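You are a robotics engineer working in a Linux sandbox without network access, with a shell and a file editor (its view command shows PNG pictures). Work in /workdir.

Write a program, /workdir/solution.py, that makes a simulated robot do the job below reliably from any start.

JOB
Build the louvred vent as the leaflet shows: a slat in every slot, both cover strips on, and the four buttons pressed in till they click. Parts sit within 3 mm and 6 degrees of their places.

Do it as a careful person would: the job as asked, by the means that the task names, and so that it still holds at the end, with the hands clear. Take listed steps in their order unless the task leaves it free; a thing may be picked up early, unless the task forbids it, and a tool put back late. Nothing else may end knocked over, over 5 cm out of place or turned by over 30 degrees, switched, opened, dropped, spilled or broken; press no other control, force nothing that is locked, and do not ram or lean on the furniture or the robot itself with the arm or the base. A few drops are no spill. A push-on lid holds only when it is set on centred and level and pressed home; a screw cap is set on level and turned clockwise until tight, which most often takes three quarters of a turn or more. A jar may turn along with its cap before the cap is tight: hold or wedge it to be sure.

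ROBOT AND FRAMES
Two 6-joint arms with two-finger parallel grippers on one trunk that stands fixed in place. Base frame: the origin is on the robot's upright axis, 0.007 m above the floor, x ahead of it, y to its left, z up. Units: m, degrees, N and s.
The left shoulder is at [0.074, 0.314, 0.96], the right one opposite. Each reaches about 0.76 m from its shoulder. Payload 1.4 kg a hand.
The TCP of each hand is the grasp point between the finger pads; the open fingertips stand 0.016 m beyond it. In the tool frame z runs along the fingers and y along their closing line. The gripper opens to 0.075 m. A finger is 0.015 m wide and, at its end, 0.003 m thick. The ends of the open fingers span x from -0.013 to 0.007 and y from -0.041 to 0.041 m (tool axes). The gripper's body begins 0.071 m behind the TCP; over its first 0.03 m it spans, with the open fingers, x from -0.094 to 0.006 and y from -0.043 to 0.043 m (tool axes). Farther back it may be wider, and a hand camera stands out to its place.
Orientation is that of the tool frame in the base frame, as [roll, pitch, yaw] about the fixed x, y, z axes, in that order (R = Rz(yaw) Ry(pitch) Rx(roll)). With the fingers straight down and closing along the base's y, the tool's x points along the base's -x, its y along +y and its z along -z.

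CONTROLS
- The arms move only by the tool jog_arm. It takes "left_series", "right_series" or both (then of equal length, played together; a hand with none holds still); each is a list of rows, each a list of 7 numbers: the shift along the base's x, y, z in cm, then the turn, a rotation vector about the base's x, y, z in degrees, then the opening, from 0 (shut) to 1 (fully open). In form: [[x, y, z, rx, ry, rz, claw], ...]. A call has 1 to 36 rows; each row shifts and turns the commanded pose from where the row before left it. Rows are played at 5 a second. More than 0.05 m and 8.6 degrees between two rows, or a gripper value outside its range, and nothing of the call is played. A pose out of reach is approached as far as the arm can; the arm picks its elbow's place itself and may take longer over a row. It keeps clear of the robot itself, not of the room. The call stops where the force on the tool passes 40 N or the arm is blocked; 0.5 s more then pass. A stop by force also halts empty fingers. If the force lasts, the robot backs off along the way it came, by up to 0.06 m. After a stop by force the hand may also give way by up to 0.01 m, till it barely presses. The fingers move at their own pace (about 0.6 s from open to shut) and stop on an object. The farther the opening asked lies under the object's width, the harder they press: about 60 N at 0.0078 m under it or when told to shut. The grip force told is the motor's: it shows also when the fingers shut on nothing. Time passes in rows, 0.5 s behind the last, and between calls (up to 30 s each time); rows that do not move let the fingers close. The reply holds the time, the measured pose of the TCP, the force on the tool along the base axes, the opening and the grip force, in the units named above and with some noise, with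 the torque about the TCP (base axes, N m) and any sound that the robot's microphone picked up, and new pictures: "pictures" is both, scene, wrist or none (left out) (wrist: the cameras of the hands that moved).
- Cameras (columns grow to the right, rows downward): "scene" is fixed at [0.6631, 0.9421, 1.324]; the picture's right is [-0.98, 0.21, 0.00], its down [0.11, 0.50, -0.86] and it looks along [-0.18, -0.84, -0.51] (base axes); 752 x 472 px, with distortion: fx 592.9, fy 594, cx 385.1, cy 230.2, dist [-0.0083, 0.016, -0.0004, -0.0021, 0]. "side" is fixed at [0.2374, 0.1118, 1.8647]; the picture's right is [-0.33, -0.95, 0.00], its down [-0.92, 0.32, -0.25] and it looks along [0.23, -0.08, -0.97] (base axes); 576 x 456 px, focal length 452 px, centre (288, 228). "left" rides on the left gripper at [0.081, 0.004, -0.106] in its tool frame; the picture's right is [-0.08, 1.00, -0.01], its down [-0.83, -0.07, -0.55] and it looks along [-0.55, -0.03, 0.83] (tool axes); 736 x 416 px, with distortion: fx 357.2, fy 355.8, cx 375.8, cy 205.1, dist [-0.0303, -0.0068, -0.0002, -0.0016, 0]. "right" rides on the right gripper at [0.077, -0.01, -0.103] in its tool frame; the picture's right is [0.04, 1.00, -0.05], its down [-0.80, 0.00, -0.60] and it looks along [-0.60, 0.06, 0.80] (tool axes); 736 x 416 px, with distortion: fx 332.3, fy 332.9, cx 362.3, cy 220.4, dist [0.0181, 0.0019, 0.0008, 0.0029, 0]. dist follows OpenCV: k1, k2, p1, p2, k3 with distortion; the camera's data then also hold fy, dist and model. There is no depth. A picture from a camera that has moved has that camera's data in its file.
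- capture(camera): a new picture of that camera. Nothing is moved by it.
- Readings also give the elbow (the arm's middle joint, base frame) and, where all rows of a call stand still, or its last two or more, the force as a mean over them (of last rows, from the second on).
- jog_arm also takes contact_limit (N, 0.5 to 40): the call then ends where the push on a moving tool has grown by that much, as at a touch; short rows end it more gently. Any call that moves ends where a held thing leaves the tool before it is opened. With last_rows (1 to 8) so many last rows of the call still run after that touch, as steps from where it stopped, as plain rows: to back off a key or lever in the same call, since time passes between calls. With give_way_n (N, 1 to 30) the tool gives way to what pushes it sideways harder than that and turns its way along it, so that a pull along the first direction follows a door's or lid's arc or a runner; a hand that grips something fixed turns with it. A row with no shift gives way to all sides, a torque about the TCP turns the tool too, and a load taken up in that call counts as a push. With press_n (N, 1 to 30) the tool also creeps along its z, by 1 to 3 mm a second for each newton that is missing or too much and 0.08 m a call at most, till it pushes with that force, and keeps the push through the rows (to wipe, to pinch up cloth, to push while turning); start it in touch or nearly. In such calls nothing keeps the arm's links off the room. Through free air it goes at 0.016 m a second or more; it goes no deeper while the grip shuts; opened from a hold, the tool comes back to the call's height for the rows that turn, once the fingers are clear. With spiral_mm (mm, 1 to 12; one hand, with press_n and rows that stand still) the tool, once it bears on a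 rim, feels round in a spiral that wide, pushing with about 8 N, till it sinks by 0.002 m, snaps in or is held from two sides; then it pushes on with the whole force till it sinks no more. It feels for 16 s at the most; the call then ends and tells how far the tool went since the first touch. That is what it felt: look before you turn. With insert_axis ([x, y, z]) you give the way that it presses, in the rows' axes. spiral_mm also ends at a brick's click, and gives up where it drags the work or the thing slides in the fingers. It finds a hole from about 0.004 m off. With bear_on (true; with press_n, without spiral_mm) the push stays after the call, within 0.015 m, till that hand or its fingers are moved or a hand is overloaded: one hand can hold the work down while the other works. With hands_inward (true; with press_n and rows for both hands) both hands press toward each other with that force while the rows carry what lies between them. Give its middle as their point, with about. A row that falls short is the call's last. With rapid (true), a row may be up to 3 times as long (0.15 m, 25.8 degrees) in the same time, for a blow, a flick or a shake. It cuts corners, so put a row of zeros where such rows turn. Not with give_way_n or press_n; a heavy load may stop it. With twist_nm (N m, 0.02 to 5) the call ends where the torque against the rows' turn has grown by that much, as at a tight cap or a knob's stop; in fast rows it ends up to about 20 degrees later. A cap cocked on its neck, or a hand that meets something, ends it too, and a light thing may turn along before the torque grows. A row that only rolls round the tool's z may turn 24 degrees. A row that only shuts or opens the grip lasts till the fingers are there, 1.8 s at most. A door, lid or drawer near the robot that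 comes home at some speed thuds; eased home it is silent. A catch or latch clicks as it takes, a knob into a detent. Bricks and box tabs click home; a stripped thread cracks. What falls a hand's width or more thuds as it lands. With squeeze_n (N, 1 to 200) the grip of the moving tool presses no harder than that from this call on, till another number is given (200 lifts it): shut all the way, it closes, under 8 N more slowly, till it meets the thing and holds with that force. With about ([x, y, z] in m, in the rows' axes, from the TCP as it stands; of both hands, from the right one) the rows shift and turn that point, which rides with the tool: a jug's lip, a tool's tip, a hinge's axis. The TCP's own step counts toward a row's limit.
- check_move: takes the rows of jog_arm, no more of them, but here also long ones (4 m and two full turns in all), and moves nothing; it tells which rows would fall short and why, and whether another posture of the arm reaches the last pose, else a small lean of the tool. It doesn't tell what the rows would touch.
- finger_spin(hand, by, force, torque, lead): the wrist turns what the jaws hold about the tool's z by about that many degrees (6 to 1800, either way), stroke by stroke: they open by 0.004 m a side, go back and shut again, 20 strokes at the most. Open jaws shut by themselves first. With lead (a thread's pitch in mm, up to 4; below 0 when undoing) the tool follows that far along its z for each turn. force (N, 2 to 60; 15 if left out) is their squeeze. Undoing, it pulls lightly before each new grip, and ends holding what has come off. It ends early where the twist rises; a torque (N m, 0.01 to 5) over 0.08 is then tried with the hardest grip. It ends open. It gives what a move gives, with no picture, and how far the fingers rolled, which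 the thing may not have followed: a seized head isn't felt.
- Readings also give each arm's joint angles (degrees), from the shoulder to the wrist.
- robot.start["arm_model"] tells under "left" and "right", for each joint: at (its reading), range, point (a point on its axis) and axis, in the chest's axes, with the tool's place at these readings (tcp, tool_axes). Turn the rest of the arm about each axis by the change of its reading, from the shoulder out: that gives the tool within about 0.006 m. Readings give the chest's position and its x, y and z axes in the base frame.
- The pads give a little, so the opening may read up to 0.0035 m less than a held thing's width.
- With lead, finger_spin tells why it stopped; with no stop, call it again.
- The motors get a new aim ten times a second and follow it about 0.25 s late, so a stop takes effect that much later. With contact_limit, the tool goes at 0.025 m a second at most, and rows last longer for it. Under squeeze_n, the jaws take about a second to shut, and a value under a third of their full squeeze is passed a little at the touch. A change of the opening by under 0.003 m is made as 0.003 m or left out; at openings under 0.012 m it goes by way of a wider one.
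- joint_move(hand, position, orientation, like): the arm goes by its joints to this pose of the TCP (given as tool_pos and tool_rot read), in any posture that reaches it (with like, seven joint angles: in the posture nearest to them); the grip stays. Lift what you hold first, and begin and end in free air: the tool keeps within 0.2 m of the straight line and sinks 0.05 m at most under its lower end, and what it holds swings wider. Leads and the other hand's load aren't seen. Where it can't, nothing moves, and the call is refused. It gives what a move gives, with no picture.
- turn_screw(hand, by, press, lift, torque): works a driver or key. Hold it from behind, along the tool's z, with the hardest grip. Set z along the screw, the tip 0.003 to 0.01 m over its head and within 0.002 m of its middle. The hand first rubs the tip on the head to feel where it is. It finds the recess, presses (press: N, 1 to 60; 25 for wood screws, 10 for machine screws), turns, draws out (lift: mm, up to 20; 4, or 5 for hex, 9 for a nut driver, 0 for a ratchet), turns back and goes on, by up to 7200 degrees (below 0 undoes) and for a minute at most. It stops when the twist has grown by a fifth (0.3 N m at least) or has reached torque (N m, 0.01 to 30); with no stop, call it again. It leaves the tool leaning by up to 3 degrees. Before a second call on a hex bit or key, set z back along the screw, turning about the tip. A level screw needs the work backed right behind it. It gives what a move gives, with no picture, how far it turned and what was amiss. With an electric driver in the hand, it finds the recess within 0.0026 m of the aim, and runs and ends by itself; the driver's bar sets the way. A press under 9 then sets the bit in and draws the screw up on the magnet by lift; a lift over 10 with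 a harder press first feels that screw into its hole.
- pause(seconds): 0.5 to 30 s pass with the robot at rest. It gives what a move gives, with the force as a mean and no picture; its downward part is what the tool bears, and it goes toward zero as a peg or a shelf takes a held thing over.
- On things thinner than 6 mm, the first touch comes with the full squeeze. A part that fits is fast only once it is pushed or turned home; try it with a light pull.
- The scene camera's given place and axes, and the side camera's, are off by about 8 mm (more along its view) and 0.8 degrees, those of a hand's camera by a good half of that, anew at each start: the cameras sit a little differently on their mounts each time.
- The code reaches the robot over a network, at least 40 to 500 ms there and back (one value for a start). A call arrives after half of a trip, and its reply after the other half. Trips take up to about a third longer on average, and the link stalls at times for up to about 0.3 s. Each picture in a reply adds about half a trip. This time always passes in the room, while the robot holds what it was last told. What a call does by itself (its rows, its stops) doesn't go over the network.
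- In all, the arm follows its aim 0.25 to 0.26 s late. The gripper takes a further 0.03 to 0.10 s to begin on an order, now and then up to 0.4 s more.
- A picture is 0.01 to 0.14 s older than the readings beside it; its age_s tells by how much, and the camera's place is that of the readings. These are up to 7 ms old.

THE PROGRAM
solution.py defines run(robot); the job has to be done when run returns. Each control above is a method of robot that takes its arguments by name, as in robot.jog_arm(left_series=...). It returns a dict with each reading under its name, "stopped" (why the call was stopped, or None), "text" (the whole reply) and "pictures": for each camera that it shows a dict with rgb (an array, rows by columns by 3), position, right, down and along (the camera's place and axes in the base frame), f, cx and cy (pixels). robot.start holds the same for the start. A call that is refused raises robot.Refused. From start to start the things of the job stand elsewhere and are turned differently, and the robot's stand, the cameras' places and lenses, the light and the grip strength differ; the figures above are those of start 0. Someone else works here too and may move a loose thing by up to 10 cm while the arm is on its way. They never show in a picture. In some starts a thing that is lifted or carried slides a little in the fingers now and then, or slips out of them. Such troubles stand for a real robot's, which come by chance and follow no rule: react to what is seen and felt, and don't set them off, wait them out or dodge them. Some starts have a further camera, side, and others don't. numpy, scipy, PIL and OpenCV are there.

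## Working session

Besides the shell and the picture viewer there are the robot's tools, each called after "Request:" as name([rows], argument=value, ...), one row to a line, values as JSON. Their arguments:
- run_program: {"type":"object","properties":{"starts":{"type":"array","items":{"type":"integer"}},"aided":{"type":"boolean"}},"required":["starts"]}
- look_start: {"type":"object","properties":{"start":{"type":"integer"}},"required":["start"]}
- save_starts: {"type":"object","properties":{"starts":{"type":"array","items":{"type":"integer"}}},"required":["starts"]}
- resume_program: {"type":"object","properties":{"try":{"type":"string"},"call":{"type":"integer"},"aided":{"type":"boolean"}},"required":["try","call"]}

Start 0 reads:
time_s: 0.0
left_tool_pos: [0.2205, 0.5094, 0.9745]
left_tool_rot: [179.1, -0.7, -179.8]
left_ft_force: [0.0, 0.0, -0.8]
left_torque: [0.04, -0.03, 0.0]
left_finger_gap: 0.0749
left_gripper_force: 0.2
left_joint angles: [-45.0, 4.4, 0.0, 101.5, 74.0, 91.2, -44.9]
left_elbow: [0.0877, 0.3281, 1.2231]
right_tool_pos: [0.29, -0.4134, 0.9732]
right_tool_rot: [-179.6, -0.6, -179.9]
right_ft_force: [-0.2, 0.5, -0.2]
right_torque: [0.0, 0.0, 0.02]
right_finger_gap: 0.0749
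right_gripper_force: 0.1
right_joint angles: [-22.2, 5.7, 0.0, 100.3, 74.4, 90.6, -22.2]
right_elbow: [0.1031, -0.317, 1.223]
chest position: [-0.0, -0.0, 0.9602]
chest axes: [[1.0, 0.0003, 0.0], [-0.0003, 1.0, 0.0], [0.0, 0.0, 1.0]]
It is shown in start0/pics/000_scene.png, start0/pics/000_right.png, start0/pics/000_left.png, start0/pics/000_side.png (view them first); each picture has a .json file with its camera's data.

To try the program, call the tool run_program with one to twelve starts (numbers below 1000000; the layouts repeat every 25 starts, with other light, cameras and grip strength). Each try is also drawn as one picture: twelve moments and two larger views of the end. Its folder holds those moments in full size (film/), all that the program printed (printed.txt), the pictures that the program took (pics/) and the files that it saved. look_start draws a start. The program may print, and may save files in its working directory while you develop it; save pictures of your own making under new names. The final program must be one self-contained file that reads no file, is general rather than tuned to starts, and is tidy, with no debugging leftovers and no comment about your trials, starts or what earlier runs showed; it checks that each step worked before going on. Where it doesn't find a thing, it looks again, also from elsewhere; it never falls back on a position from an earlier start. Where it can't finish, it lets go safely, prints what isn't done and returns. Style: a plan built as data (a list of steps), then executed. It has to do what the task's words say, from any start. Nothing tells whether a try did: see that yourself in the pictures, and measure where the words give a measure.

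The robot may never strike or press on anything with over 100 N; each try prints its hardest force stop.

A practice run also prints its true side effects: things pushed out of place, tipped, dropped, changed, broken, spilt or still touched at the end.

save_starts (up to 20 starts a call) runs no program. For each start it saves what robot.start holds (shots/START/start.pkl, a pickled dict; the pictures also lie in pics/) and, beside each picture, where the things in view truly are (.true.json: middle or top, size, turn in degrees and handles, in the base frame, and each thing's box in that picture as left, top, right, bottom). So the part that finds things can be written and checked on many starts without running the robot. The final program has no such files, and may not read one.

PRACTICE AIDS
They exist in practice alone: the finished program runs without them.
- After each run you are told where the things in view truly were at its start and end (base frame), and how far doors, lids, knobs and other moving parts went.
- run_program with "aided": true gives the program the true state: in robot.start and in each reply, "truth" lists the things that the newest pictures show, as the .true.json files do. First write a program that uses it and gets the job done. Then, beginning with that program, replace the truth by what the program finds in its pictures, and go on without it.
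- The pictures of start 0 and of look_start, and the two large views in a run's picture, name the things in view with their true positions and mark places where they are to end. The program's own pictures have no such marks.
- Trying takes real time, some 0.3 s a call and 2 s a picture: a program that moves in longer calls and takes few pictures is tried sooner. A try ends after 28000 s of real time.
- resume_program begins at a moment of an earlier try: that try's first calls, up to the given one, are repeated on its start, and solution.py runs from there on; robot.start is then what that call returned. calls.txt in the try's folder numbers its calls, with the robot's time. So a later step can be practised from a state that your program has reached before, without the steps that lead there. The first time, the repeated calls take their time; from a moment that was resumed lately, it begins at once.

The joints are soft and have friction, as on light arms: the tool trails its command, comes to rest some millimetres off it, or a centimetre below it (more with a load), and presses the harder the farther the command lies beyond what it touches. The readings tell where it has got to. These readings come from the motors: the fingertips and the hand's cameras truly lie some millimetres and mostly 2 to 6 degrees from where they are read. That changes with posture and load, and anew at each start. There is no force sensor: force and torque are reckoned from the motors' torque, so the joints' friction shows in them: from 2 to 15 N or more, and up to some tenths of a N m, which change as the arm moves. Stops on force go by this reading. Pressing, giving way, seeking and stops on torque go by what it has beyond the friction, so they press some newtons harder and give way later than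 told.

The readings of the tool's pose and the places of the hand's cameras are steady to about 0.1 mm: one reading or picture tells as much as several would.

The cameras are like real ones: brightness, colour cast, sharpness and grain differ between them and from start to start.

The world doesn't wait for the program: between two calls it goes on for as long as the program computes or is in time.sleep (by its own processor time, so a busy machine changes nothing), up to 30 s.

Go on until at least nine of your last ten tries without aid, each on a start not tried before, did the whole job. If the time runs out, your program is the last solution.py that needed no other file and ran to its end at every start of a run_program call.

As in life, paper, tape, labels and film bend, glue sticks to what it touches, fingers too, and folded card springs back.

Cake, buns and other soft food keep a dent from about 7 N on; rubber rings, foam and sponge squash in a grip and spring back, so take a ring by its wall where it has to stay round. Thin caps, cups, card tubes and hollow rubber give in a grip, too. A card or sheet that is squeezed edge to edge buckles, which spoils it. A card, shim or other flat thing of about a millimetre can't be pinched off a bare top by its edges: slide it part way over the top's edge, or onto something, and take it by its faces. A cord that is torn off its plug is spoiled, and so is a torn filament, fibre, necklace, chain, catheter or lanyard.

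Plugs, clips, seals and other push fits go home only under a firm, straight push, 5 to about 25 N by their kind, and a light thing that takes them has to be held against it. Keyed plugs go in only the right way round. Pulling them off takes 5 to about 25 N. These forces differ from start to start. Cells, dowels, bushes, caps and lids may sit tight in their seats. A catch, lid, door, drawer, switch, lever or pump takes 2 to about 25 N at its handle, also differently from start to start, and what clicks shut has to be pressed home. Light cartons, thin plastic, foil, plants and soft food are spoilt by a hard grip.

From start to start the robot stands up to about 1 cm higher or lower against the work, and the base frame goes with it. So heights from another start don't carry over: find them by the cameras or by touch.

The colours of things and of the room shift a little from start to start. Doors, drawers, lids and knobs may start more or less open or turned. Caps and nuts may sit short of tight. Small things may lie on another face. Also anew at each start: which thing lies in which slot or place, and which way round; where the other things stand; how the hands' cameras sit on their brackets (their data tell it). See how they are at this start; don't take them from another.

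```bash
cd /workdir; ls -laR . | head -50; for f in start0/pics/*.json; do echo $f; cat $f; echo; done; nproc; python3 -V; free -g
```

```text
.:
total 16
drwxr-xr-x  4 agent agent 4096 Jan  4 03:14 .
drwxr-xr-x 22 root  root  4096 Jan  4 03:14 ..
drwxr-xr-x  2 agent agent 4096 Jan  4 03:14 pics
drwxr-xr-x  3 agent agent 4096 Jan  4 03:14 start0

./pics:
total 8
drwxr-xr-x 2 agent agent 4096 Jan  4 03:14 .
drwxr-xr-x 4 agent agent 4096 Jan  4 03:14 ..

./start0:
total 12
drwxr-xr-x 3 agent agent 4096 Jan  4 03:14 .
drwxr-xr-x 4 agent agent 4096 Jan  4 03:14 ..
drwxr-xr-x 2 agent agent 4096 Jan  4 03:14 pics

./start0/pics:
total 1820
drwxr-xr-x 2 agent agent   4096 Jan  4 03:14 .
drwxr-xr-x 3 agent agent   4096 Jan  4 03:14 ..
-rw-r--r-- 1 agent agent    278 Jan  1  1970 000_left.json
-rw-r--r-- 1 agent agent 415640 Jan  1  1970 000_left.png
-rw-r--r-- 1 agent agent    275 Jan  1  1970 000_right.json
-rw-r--r-- 1 agent agent 403610 Jan  1  1970 000_right.png
-rw-r--r-- 1 agent agent    275 Jan  1  1970 000_scene.json
-rw-r--r-- 1 agent agent 574649 Jan  1  1970 000_scene.png
-rw-r--r-- 1 agent agent    199 Jan  1  1970 000_side.json
-rw-r--r-- 1 agent agent 438035 Jan  1  1970 000_side.png
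start0/pics/000_left.json
{"position": [0.14, 0.5115, 1.0814], "right": [0.0759, 0.9967, 0.0285], "down": [0.8369, -0.0792, 0.5416], "along": [0.5421, -0.0173, -0.8401], "f": 357.2, "cx": 375.8, "cy": 205.1, "fy": 355.8, "dist": [-0.0303, -0.0068, -0.0002, -0.0016, 0], "model": "radial", "age_s": 0.032}
start0/pics/000_right.json
{"position": [0.2142, -0.4219, 1.0772], "right": [-0.0374, 0.9985, 0.0407], "down": [0.8043, 0.0059, 0.5942], "along": [0.593, 0.0549, -0.8034], "f": 332.3, "cx": 362.3, "cy": 220.4, "fy": 332.9, "dist": [0.0181, 0.0019, 0.0008, 0.0029, 0], "model": "radial", "age_s": 0.019}
start0/pics/000_scene.json
{"position": [0.6631, 0.9421, 1.324], "right": [-0.9777, 0.2101, 0.0], "down": [0.1066, 0.4963, -0.8616], "along": [-0.181, -0.8424, -0.5076], "f": 592.9, "cx": 385.1, "cy": 230.2, "fy": 594.0, "dist": [-0.0083, 0.016, -0.0004, -0.0021, 0], "model": "radial", "age_s": 0.083}
start0/pics/000_side.json
{"position": [0.2374, 0.1118, 1.8647], "right": [-0.3263, -0.9453, 0.0], "down": [-0.9159, 0.3162, -0.2474], "along": [0.2339, -0.0807, -0.9689], "f": 451.8, "cx": 288.0, "cy": 228.0, "age_s": 0.066}
2
Python 3.13.15
               total        used        free      shared  buff/cache   available
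Mem:               3           0           3           0           0           3
Swap:              0           0           0
```

View /workdir/start0/pics/000_scene.png

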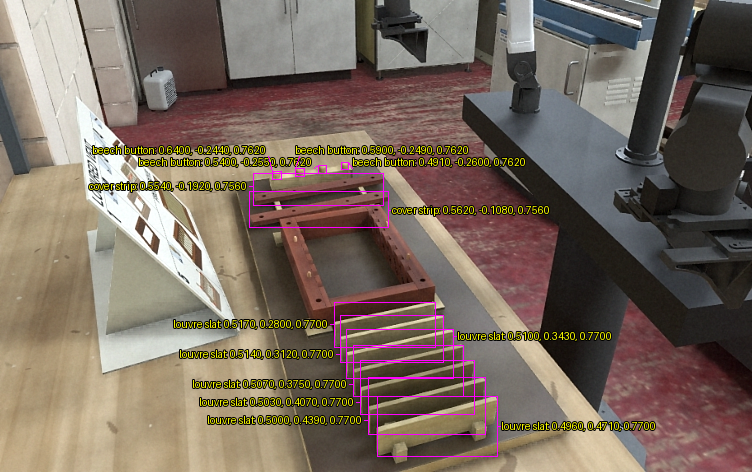

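View /workdir/start0/pics/000_right.png

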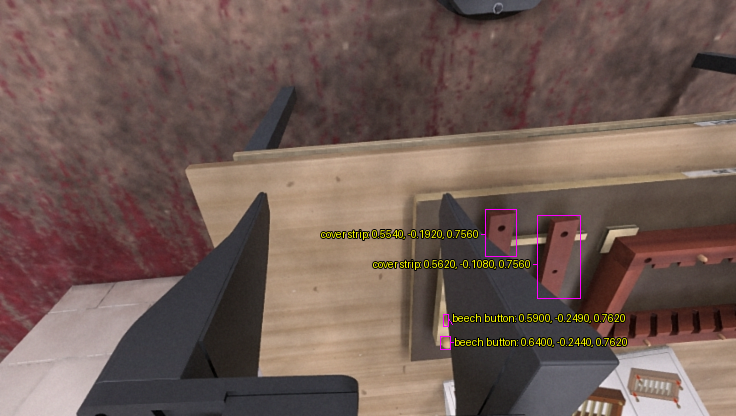

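View /workdir/start0/pics/000_left.png

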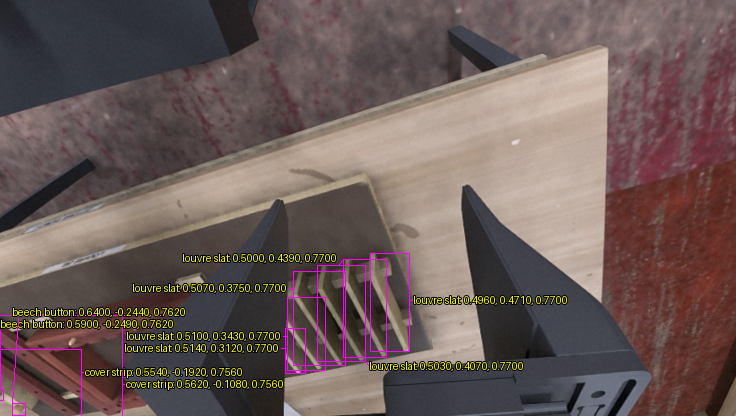

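View /workdir/start0/pics/000_side.png

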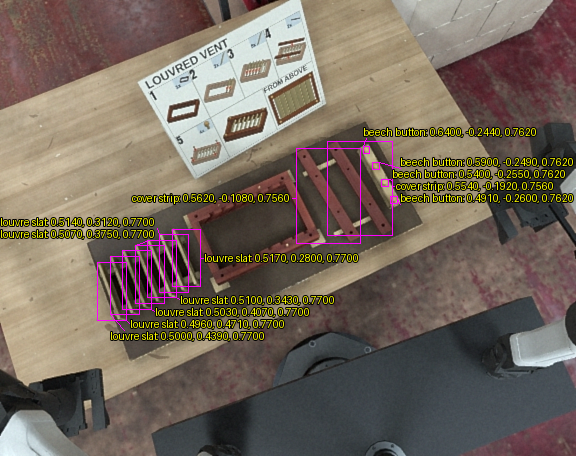

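Request:
save_starts(starts=[0,1,2,3,4,5,6,7,8,9,10,11])

```text
shots/0: start.pkl, pics/000_scene.true.json, pics/000_right.true.json, pics/000_left.true.json, pics/000_side.true.json
shots/1: start.pkl, pics/000_scene.true.json, pics/000_right.true.json, pics/000_left.true.json, pics/000_side.true.json
shots/2: start.pkl, pics/000_scene.true.json, pics/000_right.true.json, pics/000_left.true.json, pics/000_side.true.json
shots/3: start.pkl, pics/000_scene.true.json, pics/000_right.true.json, pics/000_left.true.json, pics/000_side.true.json
shots/4: start.pkl, pics/000_scene.true.json, pics/000_right.true.json, pics/000_left.true.json, pics/000_side.true.json
shots/5: start.pkl, pics/000_scene.true.json, pics/000_right.true.json, pics/000_left.true.json, pics/000_side.true.json
shots/6: start.pkl, pics/000_scene.true.json, pics/000_right.true.json, pics/000_left.true.json, pics/000_side.true.json
shots/7: start.pkl, pics/000_scene.true.json, pics/000_right.true.json, pics/000_left.true.json, pics/000_side.true.json
shots/8: start.pkl, pics/000_scene.true.json, pics/000_right.true.json, pics/000_left.true.json, pics/000_side.true.json
shots/9: start.pkl, pics/000_scene.true.json, pics/000_right.true.json, pics/000_left.true.json, pics/000_side.true.json
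shots/10: start.pkl, pics/000_scene.true.json, pics/000_right.true.json, pics/000_left.true.json, pics/000_side.true.json
shots/11: start.pkl, pics/000_scene.true.json, pics/000_right.true.json, pics/000_left.true.json, pics/000_side.true.json
```

Request:
look_start(start=1)

```text
time_s: 0.0
left_tool_pos: [0.2357, 0.4865, 1.0246]
left_tool_rot: [179.2, -0.4, -179.8]
left_ft_force: [0.3, -1.1, -0.5]
left_torque: [0.03, 0.01, -0.01]
left_finger_gap: 0.0751
left_gripper_force: 0.1
left_joint angles: [-39.9, 4.1, 0.0, 90.2, 85.5, 90.9, -39.7]
left_elbow: [0.09, 0.325, 1.2232]
right_tool_pos: [0.282, -0.4377, 0.9815]
right_tool_rot: [-179.1, -0.3, 179.8]
right_ft_force: [0.0, -0.5, 0.2]
right_torque: [-0.04, 0.0, -0.03]
right_finger_gap: 0.0751
right_gripper_force: 0.0
right_joint angles: [-26.9, 5.8, 0.0, 98.2, 75.8, 91.0, -26.6]
right_elbow: [0.102, -0.3209, 1.2231]
chest position: [-0.0, 0.0, 0.9601]
chest axes: [[1.0, 0.0, 0.0], [0.0, 1.0, 0.0], [0.0, 0.0, 1.0]]
pictures: runs/002_start1/pics/000_scene.png, runs/002_start1/pics/000_right.png, runs/002_start1/pics/000_left.png, runs/002_start1/pics/000_side.png
```

```bash
cd /workdir; ls -R shots/0 runs; for f in shots/0/pics/*.true.json; do echo $f; cat $f; echo; done; python3 -c "
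import pickle
s=pickle.load(open('shots/0/start.pkl','rb'))
for k,v in s.items():
    if k=='pictures':
        for c,p in v.items(): print(c,{a:(b.shape if hasattr(b,'shape') and a=='rgb' else b) for a,b in p.items()})
    else: print(k,repr(v))
"; pip list 2>/dev/null
```

```text
runs:
002_start1

runs/002_start1:
pics

runs/002_start1/pics:
000_left.json
000_left.png
000_right.json
000_right.png
000_scene.json
000_scene.png
000_side.json
000_side.png

shots/0:
pics
start.pkl

shots/0/pics:
000_left.json
000_left.png
000_left.true.json
000_right.json
000_right.png
000_right.true.json
000_scene.json
000_scene.png
000_scene.true.json
000_side.json
000_side.png
000_side.true.json
shots/0/pics/000_left.true.json
{"time_s": 0.0, "things": [{"name": "louvre slat", "centre": [0.496, 0.471, 0.77], "size": [0.007, 0.149, 0.042], "yaw": 96.0, "tilt": 0, "foot_top_z": [0.749, 0.791], "box": [370, 253, 409, 351]}, {"name": "louvre slat", "centre": [0.5, 0.439, 0.77], "size": [0.007, 0.149, 0.042], "yaw": 96.0, "tilt": 0, "foot_top_z": [0.749, 0.791], "box": [343, 259, 386, 357]}, {"name": "louvre slat", "centre": [0.503, 0.407, 0.77], "size": [0.007, 0.149, 0.042], "yaw": 96.0, "tilt": 0, "foot_top_z": [0.749, 0.791], "box": [317, 265, 365, 361]}, {"name": "louvre slat", "centre": [0.507, 0.375, 0.77], "size": [0.007, 0.149, 0.042], "yaw": 96.0, "tilt": 0, "foot_top_z": [0.749, 0.791], "box": [293, 271, 345, 365]}, {"name": "louvre slat", "centre": [0.51, 0.343, 0.77], "size": [0.007, 0.149, 0.042], "yaw": 96.0, "tilt": 0, "foot_top_z": [0.749, 0.791], "box": [287, 297, 325, 370]}, {"name": "louvre slat", "centre": [0.514, 0.312, 0.77], "size": [0.007, 0.149, 0.042], "yaw": 96.0, "tilt": 0, "foot_top_z": [0.749, 0.791], "box": [285, 328, 305, 373]}, {"name": "louvre slat", "centre":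 [0.517, 0.28, 0.77], "size": [0.007, 0.149, 0.042], "yaw": 96.0, "tilt": 0, "foot_top_z": [0.749, 0.791]}, {"name": "cover strip", "centre": [0.562, -0.108, 0.756], "size": [0.276, 0.03, 0.01], "yaw": -170.0, "tilt": 0, "foot_top_z": [0.751, 0.761], "box": [-11, 315, 122, 417]}, {"name": "cover strip", "centre": [0.554, -0.192, 0.756], "size": [0.276, 0.03, 0.01], "yaw": -170.0, "tilt": 0, "foot_top_z": [0.751, 0.761], "box": [-9, 349, 81, 417]}, {"name": "beech button", "centre": [0.491, -0.26, 0.762], "size": [0.016, 0.016, 0.033], "yaw": 94.0, "tilt": 0, "foot_top_z": [0.746, 0.779]}, {"name": "beech button", "centre": [0.54, -0.255, 0.762], "size": [0.016, 0.016, 0.033], "yaw": -25.0, "tilt": 0, "foot_top_z": [0.746, 0.779]}, {"name": "beech button", "centre": [0.59, -0.249, 0.762], "size": [0.016, 0.016, 0.033], "yaw": -38.0, "tilt": 0, "foot_top_z": [0.746, 0.779], "box": [-7, 389, 3, 400]}, {"name": "beech button", "centre": [0.64, -0.244, 0.762], "size": [0.016, 0.016, 0.033], "yaw": -54.0, "tilt": 0, "foot_top_z": [0.746, 0.779], "box": [12, 403, 25, 415]}]}
shots/0/pics/000_right.true.json
{"time_s": 0.0, "things": [{"name": "louvre slat", "centre": [0.496, 0.471, 0.77], "size": [0.007, 0.149, 0.042], "yaw": 96.0, "tilt": 0, "foot_top_z": [0.749, 0.791]}, {"name": "louvre slat", "centre": [0.5, 0.439, 0.77], "size": [0.007, 0.149, 0.042], "yaw": 96.0, "tilt": 0, "foot_top_z": [0.749, 0.791]}, {"name": "louvre slat", "centre": [0.503, 0.407, 0.77], "size": [0.007, 0.149, 0.042], "yaw": 96.0, "tilt": 0, "foot_top_z": [0.749, 0.791]}, {"name": "louvre slat", "centre": [0.507, 0.375, 0.77], "size": [0.007, 0.149, 0.042], "yaw": 96.0, "tilt": 0, "foot_top_z": [0.749, 0.791]}, {"name": "louvre slat", "centre": [0.51, 0.343, 0.77], "size": [0.007, 0.149, 0.042], "yaw":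 96.0, "tilt": 0, "foot_top_z": [0.749, 0.791]}, {"name": "louvre slat", "centre": [0.514, 0.312, 0.77], "size": [0.007, 0.149, 0.042], "yaw": 96.0, "tilt": 0, "foot_top_z": [0.749, 0.791]}, {"name": "louvre slat", "centre": [0.517, 0.28, 0.77], "size": [0.007, 0.149, 0.042], "yaw": 96.0, "tilt": 0, "foot_top_z": [0.749, 0.791]}, {"name": "cover strip", "centre": [0.562, -0.108, 0.756], "size": [0.276, 0.03, 0.01], "yaw": -170.0, "tilt": 0, "foot_top_z": [0.751, 0.761], "box": [537, 215, 580, 298]}, {"name": "cover strip", "centre": [0.554, -0.192, 0.756], "size": [0.276, 0.03, 0.01], "yaw": -170.0, "tilt": 0, "foot_top_z": [0.751, 0.761], "box": [485, 209, 516, 256]}, {"name": "beech button", "centre": [0.491, -0.26, 0.762], "size": [0.016, 0.016, 0.033], "yaw": 94.0, "tilt": 0, "foot_top_z": [0.746, 0.779]}, {"name": "beech button", "centre": [0.54, -0.255, 0.762], "size": [0.016, 0.016, 0.033], "yaw": -25.0, "tilt": 0, "foot_top_z": [0.746, 0.779]}, {"name": "beech button", "centre": [0.59, -0.249, 0.762], "size": [0.016, 0.016, 0.033], "yaw": -38.0, "tilt": 0, "foot_top_z": [0.746, 0.779], "box": [443, 314, 448, 326]}, {"name": "beech button", "centre": [0.64, -0.244, 0.762], "size": [0.016, 0.016, 0.033], "yaw": -54.0, "tilt": 0, "foot_top_z": [0.746, 0.779], "box": [440, 336, 450, 349]}]}
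shots/0/pics/000_scene.true.json
{"time_s": 0.0, "things": [{"name": "louvre slat", "centre": [0.496, 0.471, 0.77], "size": [0.007, 0.149, 0.042], "yaw": 96.0, "tilt": 0, "foot_top_z": [0.749, 0.791], "box": [377, 396, 497, 456]}, {"name": "louvre slat", "centre": [0.5, 0.439, 0.77], "size": [0.007, 0.149, 0.042], "yaw": 96.0, "tilt": 0, "foot_top_z": [0.749, 0.791], "box": [368, 377, 485, 434]}, {"name": "louvre slat", "centre": [0.503, 0.407, 0.77], "size": [0.007, 0.149, 0.042], "yaw": 96.0, "tilt": 0, "foot_top_z": [0.749, 0.791], "box": [360, 360, 474, 414]}, {"name": "louvre slat", "centre": [0.507, 0.375, 0.77], "size": [0.007, 0.149, 0.042], "yaw": 96.0, "tilt": 0, "foot_top_z": [0.749, 0.791], "box": [353, 345, 463, 396]}, {"name": "louvre slat", "centre": [0.51, 0.343, 0.77], "size": [0.007, 0.149, 0.042], "yaw": 96.0, "tilt": 0, "foot_top_z": [0.749, 0.791], "box": [346, 329, 453, 378]}, {"name": "louvre slat", "centre": [0.514, 0.312, 0.77], "size": [0.007, 0.149, 0.042], "yaw": 96.0, "tilt": 0, "foot_top_z": [0.749, 0.791], "box": [340, 315, 443, 362]}, {"name": "louvre slat", "centre": [0.517, 0.28, 0.77], "size": [0.007, 0.149, 0.042], "yaw": 96.0, "tilt": 0, "foot_top_z": [0.749, 0.791], "box": [334, 302, 435, 347]}, {"name": "cover strip", "centre": [0.562, -0.108, 0.756], "size": [0.276, 0.03, 0.01], "yaw": -170.0, "tilt": 0, "foot_top_z": [0.751, 0.761], "box": [249, 191, 388, 227]}, {"name": "cover strip", "centre": [0.554, -0.192, 0.756], "size": [0.276, 0.03, 0.01], "yaw": -170.0, "tilt": 0, "foot_top_z": [0.751, 0.761], "box": [253, 173, 383, 205]}, {"name": "beech button", "centre": [0.491, -0.26, 0.762], "size": [0.016, 0.016, 0.033], "yaw": 94.0, "tilt": 0, "foot_top_z": [0.746, 0.779], "box": [341, 162, 348, 169]}, {"name": "beech button", "centre":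 [0.54, -0.255, 0.762], "size": [0.016, 0.016, 0.033], "yaw": -25.0, "tilt": 0, "foot_top_z": [0.746, 0.779], "box": [318, 165, 326, 173]}, {"name": "beech button", "centre": [0.59, -0.249, 0.762], "size": [0.016, 0.016, 0.033], "yaw": -38.0, "tilt": 0, "foot_top_z": [0.746, 0.779], "box": [295, 168, 304, 176]}, {"name": "beech button", "centre": [0.64, -0.244, 0.762], "size": [0.016, 0.016, 0.033], "yaw": -54.0, "tilt": 0, "foot_top_z": [0.746, 0.779], "box": [272, 171, 281, 179]}]}
shots/0/pics/000_side.true.json
{"time_s": 0.0, "things": [{"name": "louvre slat", "centre": [0.496, 0.471, 0.77], "size": [0.007, 0.149, 0.042], "yaw": 96.0, "tilt": 0, "foot_top_z": [0.749, 0.791], "box": [97, 262, 126, 320]}, {"name": "louvre slat", "centre": [0.5, 0.439, 0.77], "size": [0.007, 0.149, 0.042], "yaw": 96.0, "tilt": 0, "foot_top_z": [0.749, 0.791], "box": [110, 256, 139, 314]}, {"name": "louvre slat", "centre": [0.503, 0.407, 0.77], "size": [0.007, 0.149, 0.042], "yaw": 96.0, "tilt": 0, "foot_top_z": [0.749, 0.791], "box": [122, 250, 151, 309]}, {"name": "louvre slat", "centre": [0.507, 0.375, 0.77], "size": [0.007, 0.149, 0.042], "yaw": 96.0, "tilt": 0, "foot_top_z": [0.749, 0.791], "box": [135, 245, 164, 303]}, {"name": "louvre slat", "centre": [0.51, 0.343, 0.77], "size": [0.007, 0.149, 0.042], "yaw": 96.0, "tilt": 0, "foot_top_z": [0.749, 0.791], "box": [147, 240, 176, 297]}, {"name": "louvre slat", "centre": [0.514, 0.312, 0.77], "size": [0.007, 0.149, 0.042], "yaw": 96.0, "tilt": 0, "foot_top_z": [0.749, 0.791], "box": [159, 234, 188, 292]}, {"name": "louvre slat", "centre": [0.517, 0.28, 0.77], "size": [0.007, 0.149, 0.042], "yaw": 96.0, "tilt": 0, "foot_top_z": [0.749, 0.791], "box": [172, 229, 200, 286]}, {"name": "cover strip", "centre": [0.562, -0.108, 0.756], "size":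 [0.276, 0.03, 0.01], "yaw": -170.0, "tilt": 0, "foot_top_z": [0.751, 0.761], "box": [296, 148, 360, 243]}, {"name": "cover strip", "centre": [0.554, -0.192, 0.756], "size": [0.276, 0.03, 0.01], "yaw": -170.0, "tilt": 0, "foot_top_z": [0.751, 0.761], "box": [327, 141, 392, 235]}, {"name": "beech button", "centre": [0.491, -0.26, 0.762], "size": [0.016, 0.016, 0.033], "yaw": 94.0, "tilt": 0, "foot_top_z": [0.746, 0.779], "box": [390, 196, 397, 203]}, {"name": "beech button", "centre": [0.54, -0.255, 0.762], "size": [0.016, 0.016, 0.033], "yaw": -25.0, "tilt": 0, "foot_top_z": [0.746, 0.779], "box": [381, 179, 388, 186]}, {"name": "beech button", "centre": [0.59, -0.249, 0.762], "size": [0.016, 0.016, 0.033], "yaw": -38.0, "tilt": 0, "foot_top_z": [0.746, 0.779], "box": [372, 162, 379, 169]}, {"name": "beech button", "centre": [0.64, -0.244, 0.762], "size": [0.016, 0.016, 0.033], "yaw": -54.0, "tilt": 0, "foot_top_z": [0.746, 0.779], "box": [363, 146, 369, 153]}]}
stopped None
text 'time_s: 0.0\nleft_tool_pos: [0.2205, 0.5094, 0.9745]\nleft_tool_rot: [179.1, -0.7, -179.8]\nleft_ft_force: [0.0, 0.0, -0.8]\nleft_torque: [0.04, -0.03, 0.0]\nleft_finger_gap: 0.0749\nleft_gripper_force: 0.2\nleft_joint angles: [-45.0, 4.4, 0.0, 101.5, 74.0, 91.2, -44.9]\nleft_elbow: [0.0877, 0.3281, 1.2231]\nright_tool_pos: [0.29, -0.4134, 0.9732]\nright_tool_rot: [-179.6, -0.6, -179.9]\nright_ft_force: [-0.2, 0.5, -0.2]\nright_torque: [0.0, 0.0, 0.02]\nright_finger_gap: 0.0749\nright_gripper_force: 0.1\nright_joint angles: [-22.2, 5.7, 0.0, 100.3, 74.4, 90.6, -22.2]\nright_elbow: [0.1031, -0.317, 1.223]\nchest position: [-0.0, -0.0, 0.9602]\nchest axes: [[1.0, 0.0003, 0.0], [-0.0003, 1.0, 0.0], [0.0, 0.0, 1.0]]'
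time_s 0.0
left_tool_pos [0.2205, 0.5094, 0.9745]
left_tool_rot [179.1, -0.7, -179.8]
left_ft_force [0.0, 0.0, -0.8]
left_torque [0.04, -0.03, 0.0]
left_finger_gap 0.0749
left_gripper_force 0.2
left_joint angles [-45.0, 4.4, 0.0, 101.5, 74.0, 91.2, -44.9]
left_elbow [0.0877, 0.3281, 1.2231]
right_tool_pos [0.29, -0.4134, 0.9732]
right_tool_rot [-179.6, -0.6, -179.9]
right_ft_force [-0.2, 0.5, -0.2]
right_torque [0.0, 0.0, 0.02]
right_finger_gap 0.0749
right_gripper_force 0.1
right_joint angles [-22.2, 5.7, 0.0, 100.3, 74.4, 90.6, -22.2]
right_elbow [0.1031, -0.317, 1.223]
chest position [-0.0, -0.0, 0.9602]
chest axes [[1.0, 0.0003, 0.0], [-0.0003, 1.0, 0.0], [0.0, 0.0, 1.0]]
scene {'position': array([0.6631, 0.9421, 1.324 ]), 'right': array([-0.9777,  0.2101,  0.    ]), 'down': array([ 0.1066,  0.4963, -0.8616]), 'along': array([-0.181 , -0.8424, -0.5076]), 'f': 592.9, 'cx': 385.1, 'cy': 230.2, 'fy': 594.0, 'dist': array([-0.0083,  0.016 , -0.0004, -0.0021,  0.    ]), 'model': 'radial', 'age_s': 0.083, 'rgb': (472, 752, 3)}
right {'position': array([ 0.2142, -0.4219,  1.0772]), 'right': array([-0.0374,  0.9985,  0.0407]), 'down': array([0.8043, 0.0059, 0.5942]), 'along': array([ 0.593 ,  0.0549, -0.8034]), 'f': 332.3, 'cx': 362.3, 'cy': 220.4, 'fy': 332.9, 'dist': array([0.0181, 0.0019, 0.0008, 0.0029, 0.    ]), 'model': 'radial', 'age_s': 0.019, 'rgb': (416, 736, 3)}
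left {'position': array([0.14  , 0.5115, 1.0814]), 'right': array([0.0759, 0.9967, 0.0285]), 'down': array([ 0.8369, -0.0792,  0.5416]), 'along': array([ 0.5421, -0.0173, -0.8401]), 'f': 357.2, 'cx': 375.8, 'cy': 205.1, 'fy': 355.8, 'dist': array([-0.0303, -0.0068, -0.0002, -0.0016,  0.    ]), 'model': 'radial', 'age_s': 0.032, 'rgb': (416, 736, 3)}
side {'position': array([0.2374, 0.1118, 1.8647]), 'right': array([-0.3263, -0.9453,  0.    ]), 'down': array([-0.9159,  0.3162, -0.2474]), 'along': array([ 0.2339, -0.0807, -0.9689]), 'f': 451.8, 'cx': 288.0, 'cy': 228.0, 'age_s': 0.066, 'rgb': (456, 576, 3)}
arm_model {'left': {'at': [-45.02, 4.37, 0.0, 101.45, 74.03, 91.16, -44.87], 'range': [[-148.0, 173.0], [-88.0, 118.0], [0.0, 0.0], [2.0, 175.0], [-88.0, 88.0], [2.0, 178.0], [-118.0, 118.0]], 'point': [[0.06, 0.3, -0.0409], [0.0742, 0.3141, 0.0], [0.0742, 0.3141, 0.0], [0.0884, 0.3284, 0.2632], [0.2666, 0.5067, 0.2542], [0.2946, 0.5348, 0.1803], [0.2663, 0.5074, 0.1449]], 'axis': [[0.0, 0.0, -1.0], [-0.7073, 0.7069, 0.0], [0.0, 0.0, 0.0], [-0.7073, 0.7069, 0.0], [-0.7073, 0.7069, 0.0], [0.7069, 0.7073, 0.0026], [0.0125, -0.0162, 0.9998]], 'slides': [False, False, False, False, False, False, False], 'tcp': [0.2206, 0.5094, 0.0144], 'tool_axes': [[-0.9999, -0.0026, 0.0124], [-0.0024, 0.9999, 0.0162], [-0.0125, 0.0162, -0.9998]]}, 'right': {'at': [-22.16, 5.68, 0.0, 100.29, 74.45, 90.62, -22.21], 'range': [[-148.0, 173.0], [-88.0, 118.0], [0.0, 0.0], [2.0, 175.0], [-88.0, 88.0], [2.0, 178.0], [-118.0, 118.0]], 'point': [[0.06, -0.3, -0.0409], [0.0785, -0.3075, 0.0], [0.0785, -0.3075, 0.0], [0.1027, -0.3174, 0.2627], [0.3362, -0.4125, 0.253], [0.3722, -0.4272, 0.1787], [0.3353, -0.4125, 0.1437]], 'axis': [[0.0, 0.0, 1.0], [0.3772, 0.9261, 0.0], [0.0, 0.0, 0.0], [0.3772, 0.9261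, 0.0], [0.3772, 0.9261, 0.0], [-0.9261, 0.3772, 0.0074], [-0.0109, -0.0072, -0.9999]], 'slides': [False, False, False, False, False, False, False], 'tcp': [0.2898, -0.4135, 0.0132], 'tool_axes': [[-0.9999, -0.0008, 0.0109], [-0.0009, 1.0, -0.0072], [-0.0109, -0.0072, -0.9999]]}}
```

View /workdir/runs/002_start1/pics/000_scene.png

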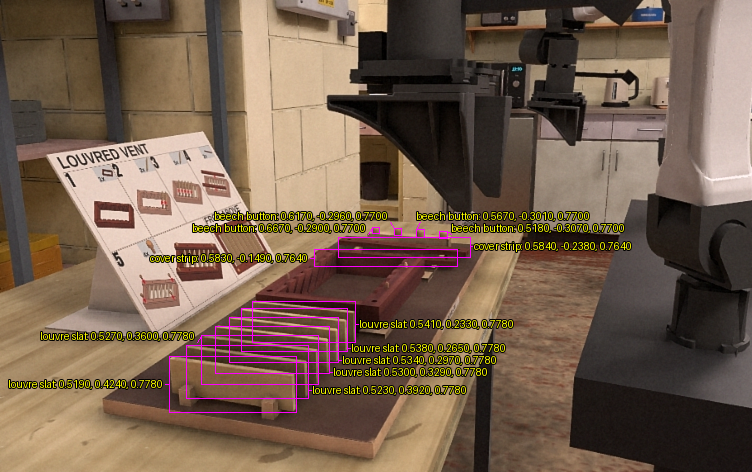

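View /workdir/runs/002_start1/pics/000_side.png

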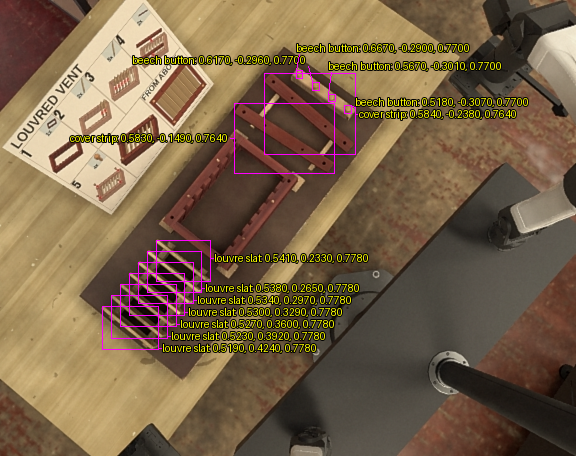

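```bash
cd /workdir; cat > /tmp/s.py <<'E'
import json,glob,pickle,numpy as np,cv2
from PIL import Image
for s in range(12):
    st=pickle.load(open(f'shots/{s}/start.pkl','rb'))
    print('START',s,list(st['pictures'].keys()),st['left_tool_pos'],st['right_tool_pos'],st['chest position'], st['pictures']['scene']['position'], st['pictures']['side']['position'] if 'side' in st['pictures'] else None)
    t=json.load(open(f'shots/{s}/pics/000_scene.true.json'))['things']
    sl=[x for x in t if 'slat' in x['name']]
    print('  slats',len(sl),sl[0]['centre'],sl[-1]['centre'],sl[0]['size'],[x['yaw'] for x in sl],[x['tilt'] for x in sl])
    for x in t:
        if 'slat' not in x['name']: print('  ',x['name'],x['centre'],x['size'],x['yaw'],x['tilt'])
ims=[]
for s in range(12):
    ims.append(np.array(Image.open(f'shots/{s}/pics/000_side.png').convert('RGB')))
Image.fromarray(np.vstack([np.hstack(ims[i*4:i*4+4]) for i in range(3)])).save('/tmp/sides.png')
ims=[]
for s in range(12):
    ims.append(cv2.resize(np.array(Image.open(f'shots/{s}/pics/000_scene.png').convert('RGB')),(600,376)))
Image.fromarray(np.vstack([np.hstack(ims[i*3:i*3+3]) for i in range(4)])).save('/tmp/scenes.png')
E
python3 /tmp/s.py; python3 -c "import cv2,scipy,numpy;print(cv2.__version__,scipy.__version__,numpy.__version__)"; python3 -c "import matplotlib"; python3 -c "import mujoco"
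```

```text
START 0 ['scene', 'right', 'left', 'side'] [0.2205, 0.5094, 0.9745] [0.29, -0.4134, 0.9732] [-0.0, -0.0, 0.9602] [0.6631 0.9421 1.324 ] [0.2374 0.1118 1.8647]
  slats 7 [0.496, 0.471, 0.77] [0.517, 0.28, 0.77] [0.007, 0.149, 0.042] [96.0, 96.0, 96.0, 96.0, 96.0, 96.0, 96.0] [0, 0, 0, 0, 0, 0, 0]
   cover strip [0.562, -0.108, 0.756] [0.276, 0.03, 0.01] -170.0 0
   cover strip [0.554, -0.192, 0.756] [0.276, 0.03, 0.01] -170.0 0
   beech button [0.491, -0.26, 0.762] [0.016, 0.016, 0.033] 94.0 0
   beech button [0.54, -0.255, 0.762] [0.016, 0.016, 0.033] -25.0 0
   beech button [0.59, -0.249, 0.762] [0.016, 0.016, 0.033] -38.0 0
   beech button [0.64, -0.244, 0.762] [0.016, 0.016, 0.033] -54.0 0
START 1 ['scene', 'right', 'left', 'side'] [0.2357, 0.4865, 1.0246] [0.282, -0.4377, 0.9815] [-0.0, 0.0, 0.9601] [0.1103 0.9425 1.0941] [0.3035 0.1265 1.9058]
  slats 7 [0.519, 0.424, 0.778] [0.541, 0.233, 0.778] [0.007, 0.149, 0.042] [97.0, 97.0, 97.0, 97.0, 97.0, 97.0, -83.0] [0, 0, 0, 0, 0, 0, 0]
   cover strip [0.583, -0.149, 0.764] [0.276, 0.03, 0.01] -170.0 0
   cover strip [0.584, -0.238, 0.764] [0.276, 0.03, 0.01] -178.0 0
   beech button [0.518, -0.307, 0.77] [0.016, 0.016, 0.033] -171.0 0
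   beech button [0.567, -0.301, 0.77] [0.016, 0.016, 0.033] -170.0 0
   beech button [0.617, -0.296, 0.77] [0.016, 0.016, 0.033] 24.0 0
   beech button [0.667, -0.29, 0.77] [0.016, 0.016, 0.033] 36.0 0
START 2 ['scene', 'right', 'left', 'side'] [0.279, 0.4376, 0.9834] [0.2415, -0.4886, 0.9849] [-0.0001, 0.0001, 0.9601] [1.3853 0.0848 1.3134] [ 0.348  -0.8601  1.4022]
  slats 7 [0.535, 0.285, 0.782] [0.542, 0.093, 0.782] [0.007, 0.149, 0.042] [92.0, 92.0, 92.0, 92.0, 92.0, 92.0, 92.0] [0, 0, 0, 0, 0, 0, 0]
   cover strip [0.529, -0.289, 0.768] [0.276, 0.03, 0.01] 173.0 0
   cover strip [0.523, -0.363, 0.768] [0.276, 0.03, 0.01] -177.0 0
   beech button [0.476, -0.443, 0.774] [0.016, 0.016, 0.033] -140.0 0
   beech button [0.526, -0.442, 0.774] [0.016, 0.016, 0.033] 148.0 0
   beech button [0.576, -0.44, 0.774] [0.016, 0.016, 0.033] -162.0 0
   beech button [0.626, -0.438, 0.774] [0.016, 0.016, 0.033] 104.0 0
START 3 ['scene', 'right', 'left', 'side'] [0.2398, 0.4893, 0.9832] [0.2789, -0.4374, 0.9846] [-0.0001, 0.0003, 0.96] [-0.0603  1.1234  1.4363] [ 0.2592 -0.0741  1.8814]
  slats 7 [0.538, 0.421, 0.782] [0.553, 0.23, 0.782] [0.007, 0.149, 0.042] [95.0, 95.0, 95.0, 95.0, 95.0, 95.0, 95.0] [0, 0, 0, 0, 0, 0, 0]
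   cover strip [0.589, -0.136, 0.768] [0.276, 0.03, 0.01] -178.0 0
   cover strip [0.567, -0.207, 0.768] [0.276, 0.03, 0.01] -174.0 0
   beech button [0.511, -0.309, 0.774] [0.016, 0.016, 0.033] -23.0 0
   beech button [0.56, -0.305, 0.774] [0.016, 0.016, 0.033] 89.0 0
   beech button [0.61, -0.302, 0.774] [0.016, 0.016, 0.033] 57.0 0
   beech button [0.66, -0.298, 0.774] [0.016, 0.016, 0.033] 18.0 0
START 4 ['scene', 'right', 'left', 'side'] [0.2509, 0.4746, 0.9785] [0.2709, -0.4501, 0.9772] [-0.0001, 0.0001, 0.9601] [0.5024 0.9459 1.2234] [0.1723 0.1188 1.8531]
  slats 7 [0.565, 0.384, 0.775] [0.559, 0.192, 0.775] [0.007, 0.149, 0.042] [88.0, 88.0, 88.0, 88.0, 88.0, 88.0, 88.0] [0, 0, 0, 0, 0, 0, 0]
   cover strip [0.514, -0.187, 0.761] [0.276, 0.03, 0.01] -168.0 0
   cover strip [0.545, -0.266, 0.761] [0.276, 0.03, 0.01] -177.0 0
   beech button [0.458, -0.339, 0.767] [0.016, 0.016, 0.033] -58.0 0
   beech button [0.508, -0.341, 0.767] [0.016, 0.016, 0.033] 73.0 0
   beech button [0.558, -0.342, 0.767] [0.016, 0.016, 0.033] -1.0 0
   beech button [0.608, -0.344, 0.767] [0.016, 0.016, 0.033] -94.0 0
START 5 ['scene', 'right', 'left', 'side'] [0.2628, 0.466, 0.9842] [0.2628, -0.4639, 0.9841] [-0.0, 0.0003, 0.9599] [0.408  0.9341 1.1818] [0.1625 0.1143 2.2119]
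  slats 7 [0.565, 0.356, 0.78] [0.565, 0.164, 0.78] [0.007, 0.149, 0.042] [90.0, 90.0, 90.0, 90.0, 90.0, 90.0, 90.0] [0, 0, 0, 0, 0, 0, 0]
   cover strip [0.542, -0.225, 0.766] [0.276, 0.03, 0.01] -167.0 0
   cover strip [0.566, -0.294, 0.766] [0.276, 0.03, 0.01] -173.0 0
   beech button [0.48, -0.37, 0.772] [0.016, 0.016, 0.033] -174.0 0
   beech button [0.53, -0.37, 0.772] [0.016, 0.016, 0.033] -72.0 0
   beech button [0.58, -0.37, 0.772] [0.016, 0.016, 0.033] 54.0 0
   beech button [0.63, -0.37, 0.772] [0.016, 0.016, 0.033] 19.0 0
START 6 ['scene', 'right', 'left', 'side'] [0.2496, 0.4766, 0.9835] [0.2708, -0.4485, 0.9839] [-0.0002, -0.0002, 0.9601] [0.4838 1.25   1.4029] [0.271  0.3858 2.1912]
  slats 7 [0.565, 0.389, 0.781] [0.558, 0.197, 0.781] [0.007, 0.149, 0.042] [88.0, 88.0, 88.0, 88.0, 88.0, 88.0, 88.0] [0, 0, 0, 0, 0, 0, 0]
   cover strip [0.535, -0.179, 0.767] [0.276, 0.03, 0.01] -175.0 0
   cover strip [0.533, -0.267, 0.767] [0.276, 0.03, 0.01] 176.0 0
   beech button [0.452, -0.333, 0.773] [0.016, 0.016, 0.033] -94.0 0
   beech button [0.502, -0.335, 0.773] [0.016, 0.016, 0.033] -47.0 0
   beech button [0.552, -0.337, 0.773] [0.016, 0.016, 0.033] -158.0 0
   beech button [0.602, -0.339, 0.773] [0.016, 0.016, 0.033] -97.0 0
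START 7 ['scene', 'right', 'left', 'side'] [0.2734, 0.4492, 0.9808] [0.2497, -0.4786, 0.9807] [-0.0, 0.0, 0.96] [-0.0549 -0.7795  1.1419] [ 0.3096 -0.0479  1.9021]
  slats 7 [0.545, 0.312, 0.777] [0.556, 0.12, 0.777] [0.007, 0.149, 0.042] [93.0, 93.0, 93.0, -86.0, 93.0, 93.0, -87.0] [0, 0, 0, 0, 0, 0, 0]
   cover strip [0.583, -0.263, 0.763] [0.276, 0.03, 0.01] -168.0 0
   cover strip [0.579, -0.348, 0.763] [0.276, 0.03, 0.01] -171.0 0
   beech button [0.504, -0.418, 0.77] [0.016, 0.016, 0.033] 15.0 0
   beech button [0.554, -0.415, 0.77] [0.016, 0.016, 0.033] 113.0 0
   beech button [0.604, -0.412, 0.77] [0.016, 0.016, 0.033] 172.0 0
   beech button [0.654, -0.409, 0.77] [0.016, 0.016, 0.033] 76.0 0
START 8 ['scene', 'right', 'left', 'side'] [0.2551, 0.4707, 0.9721] [0.2671, -0.4554, 0.9711] [-0.0001, 0.0001, 0.96] [ 1.3812 -0.2302  1.2638] [0.1393 0.1995 2.1944]
  slats 7 [0.53, 0.374, 0.768] [0.543, 0.183, 0.768] [0.007, 0.149, 0.042] [94.0, 94.0, 94.0, 94.0, 94.0, 94.0, 94.0] [0, 0, 0, 0, 0, 0, 0]
   cover strip [0.549, -0.209, 0.754] [0.276, 0.03, 0.01] -164.0 0
   cover strip [0.569, -0.283, 0.754] [0.276, 0.03, 0.01] -166.0 0
   beech button [0.494, -0.356, 0.761] [0.016, 0.016, 0.033] 54.0 0
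   beech button [0.544, -0.352, 0.761] [0.016, 0.016, 0.033] -100.0 0
   beech button [0.594, -0.349, 0.761] [0.016, 0.016, 0.033] 33.0 0
   beech button [0.643, -0.346, 0.761] [0.016, 0.016, 0.033] -89.0 0
START 9 ['scene', 'right', 'left', 'side'] [0.2676, 0.4526, 1.022] [0.2518, -0.4709, 0.9809] [-0.0002, -0.0001, 0.9601] [ 0.3135 -0.9226  1.1495] [ 0.2903 -0.1018  1.8924]
  slats 7 [0.526, 0.328, 0.78] [0.545, 0.137, 0.78] [0.007, 0.149, 0.042] [95.0, 95.0, 95.0, 95.0, 95.0, 95.0, 95.0] [0, 0, 0, 0, 0, 0, 0]
   cover strip [0.552, -0.258, 0.766] [0.276, 0.03, 0.01] -176.0 0
   cover strip [0.58, -0.331, 0.766] [0.276, 0.03, 0.01] -162.0 0
   beech button [0.511, -0.403, 0.772] [0.016, 0.016, 0.033] -7.0 0
   beech button [0.56, -0.398, 0.772] [0.016, 0.016, 0.033] -158.0 0
   beech button [0.61, -0.394, 0.772] [0.016, 0.016, 0.033] -13.0 0
   beech button [0.66, -0.389, 0.772] [0.016, 0.016, 0.033] -142.0 0
START 10 ['scene', 'right', 'left', 'side'] [0.2868, 0.4222, 0.9754] [0.3284, -0.2199, 0.9774] [0.0, -0.0001, 0.96] [-0.1223 -1.1834  1.2416] [ 0.1426 -0.1749  1.8438]
  slats 7 [0.563, 0.245, 0.773] [0.558, 0.053, 0.773] [0.007, 0.149, 0.042] [89.0, 89.0, 89.0, 89.0, 89.0, 89.0, 89.0] [0, 0, 0, 0, 0, 0, 0]
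   cover strip [0.541, -0.323, 0.759] [0.276, 0.03, 0.01] 170.0 0
   cover strip [0.55, -0.399, 0.759] [0.276, 0.03, 0.01] 175.0 0
   beech button [0.459, -0.479, 0.765] [0.016, 0.016, 0.033] 86.0 0
   beech button [0.509, -0.48, 0.765] [0.016, 0.016, 0.033] -12.0 0
   beech button [0.559, -0.481, 0.765] [0.016, 0.016, 0.033] 64.0 0
   beech button [0.609, -0.483, 0.765] [0.016, 0.016, 0.033] 35.0 0
   louvre frame [0.553, -0.129, 0.771] [0.276, 0.19, 0.05] -91.0 0
   louvre jig board [0.543, -0.129, 0.747] [0.8, 0.32, 0.043] -91.0 0
START 11 ['scene', 'right', 'left', 'side'] [0.2667, 0.4622, 0.9773] [0.2581, -0.4663, 0.9768] [0.0001, 0.0001, 0.9601] [-0.0733 -0.7067  1.2704] [0.2442 0.0938 1.8918]
  slats 7 [0.544, 0.342, 0.773] [0.563, 0.151, 0.773] [0.007, 0.149, 0.042] [96.0, 96.0, 96.0, 96.0, 96.0, 96.0, 96.0] [0, 0, 0, 0, 0, 0, 0]
   cover strip [0.573, -0.238, 0.759] [0.276, 0.03, 0.01] -178.0 0
   cover strip [0.588, -0.29, 0.759] [0.276, 0.03, 0.01] 4.0 0
   beech button [0.531, -0.389, 0.766] [0.016, 0.016, 0.033] -141.0 0
   beech button [0.581, -0.384, 0.766] [0.016, 0.016, 0.033] 176.0 0
   beech button [0.631, -0.379, 0.766] [0.016, 0.016, 0.033] 16.0 0
   beech button [0.68, -0.374, 0.766] [0.016, 0.016, 0.033] -74.0 0
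4.12.0 1.16.1 2.3.5Traceback (most recent call last):
  File "<string>", line 1, in <module>
    import matplotlib
ModuleNotFoundError: No module named 'matplotlib'
```

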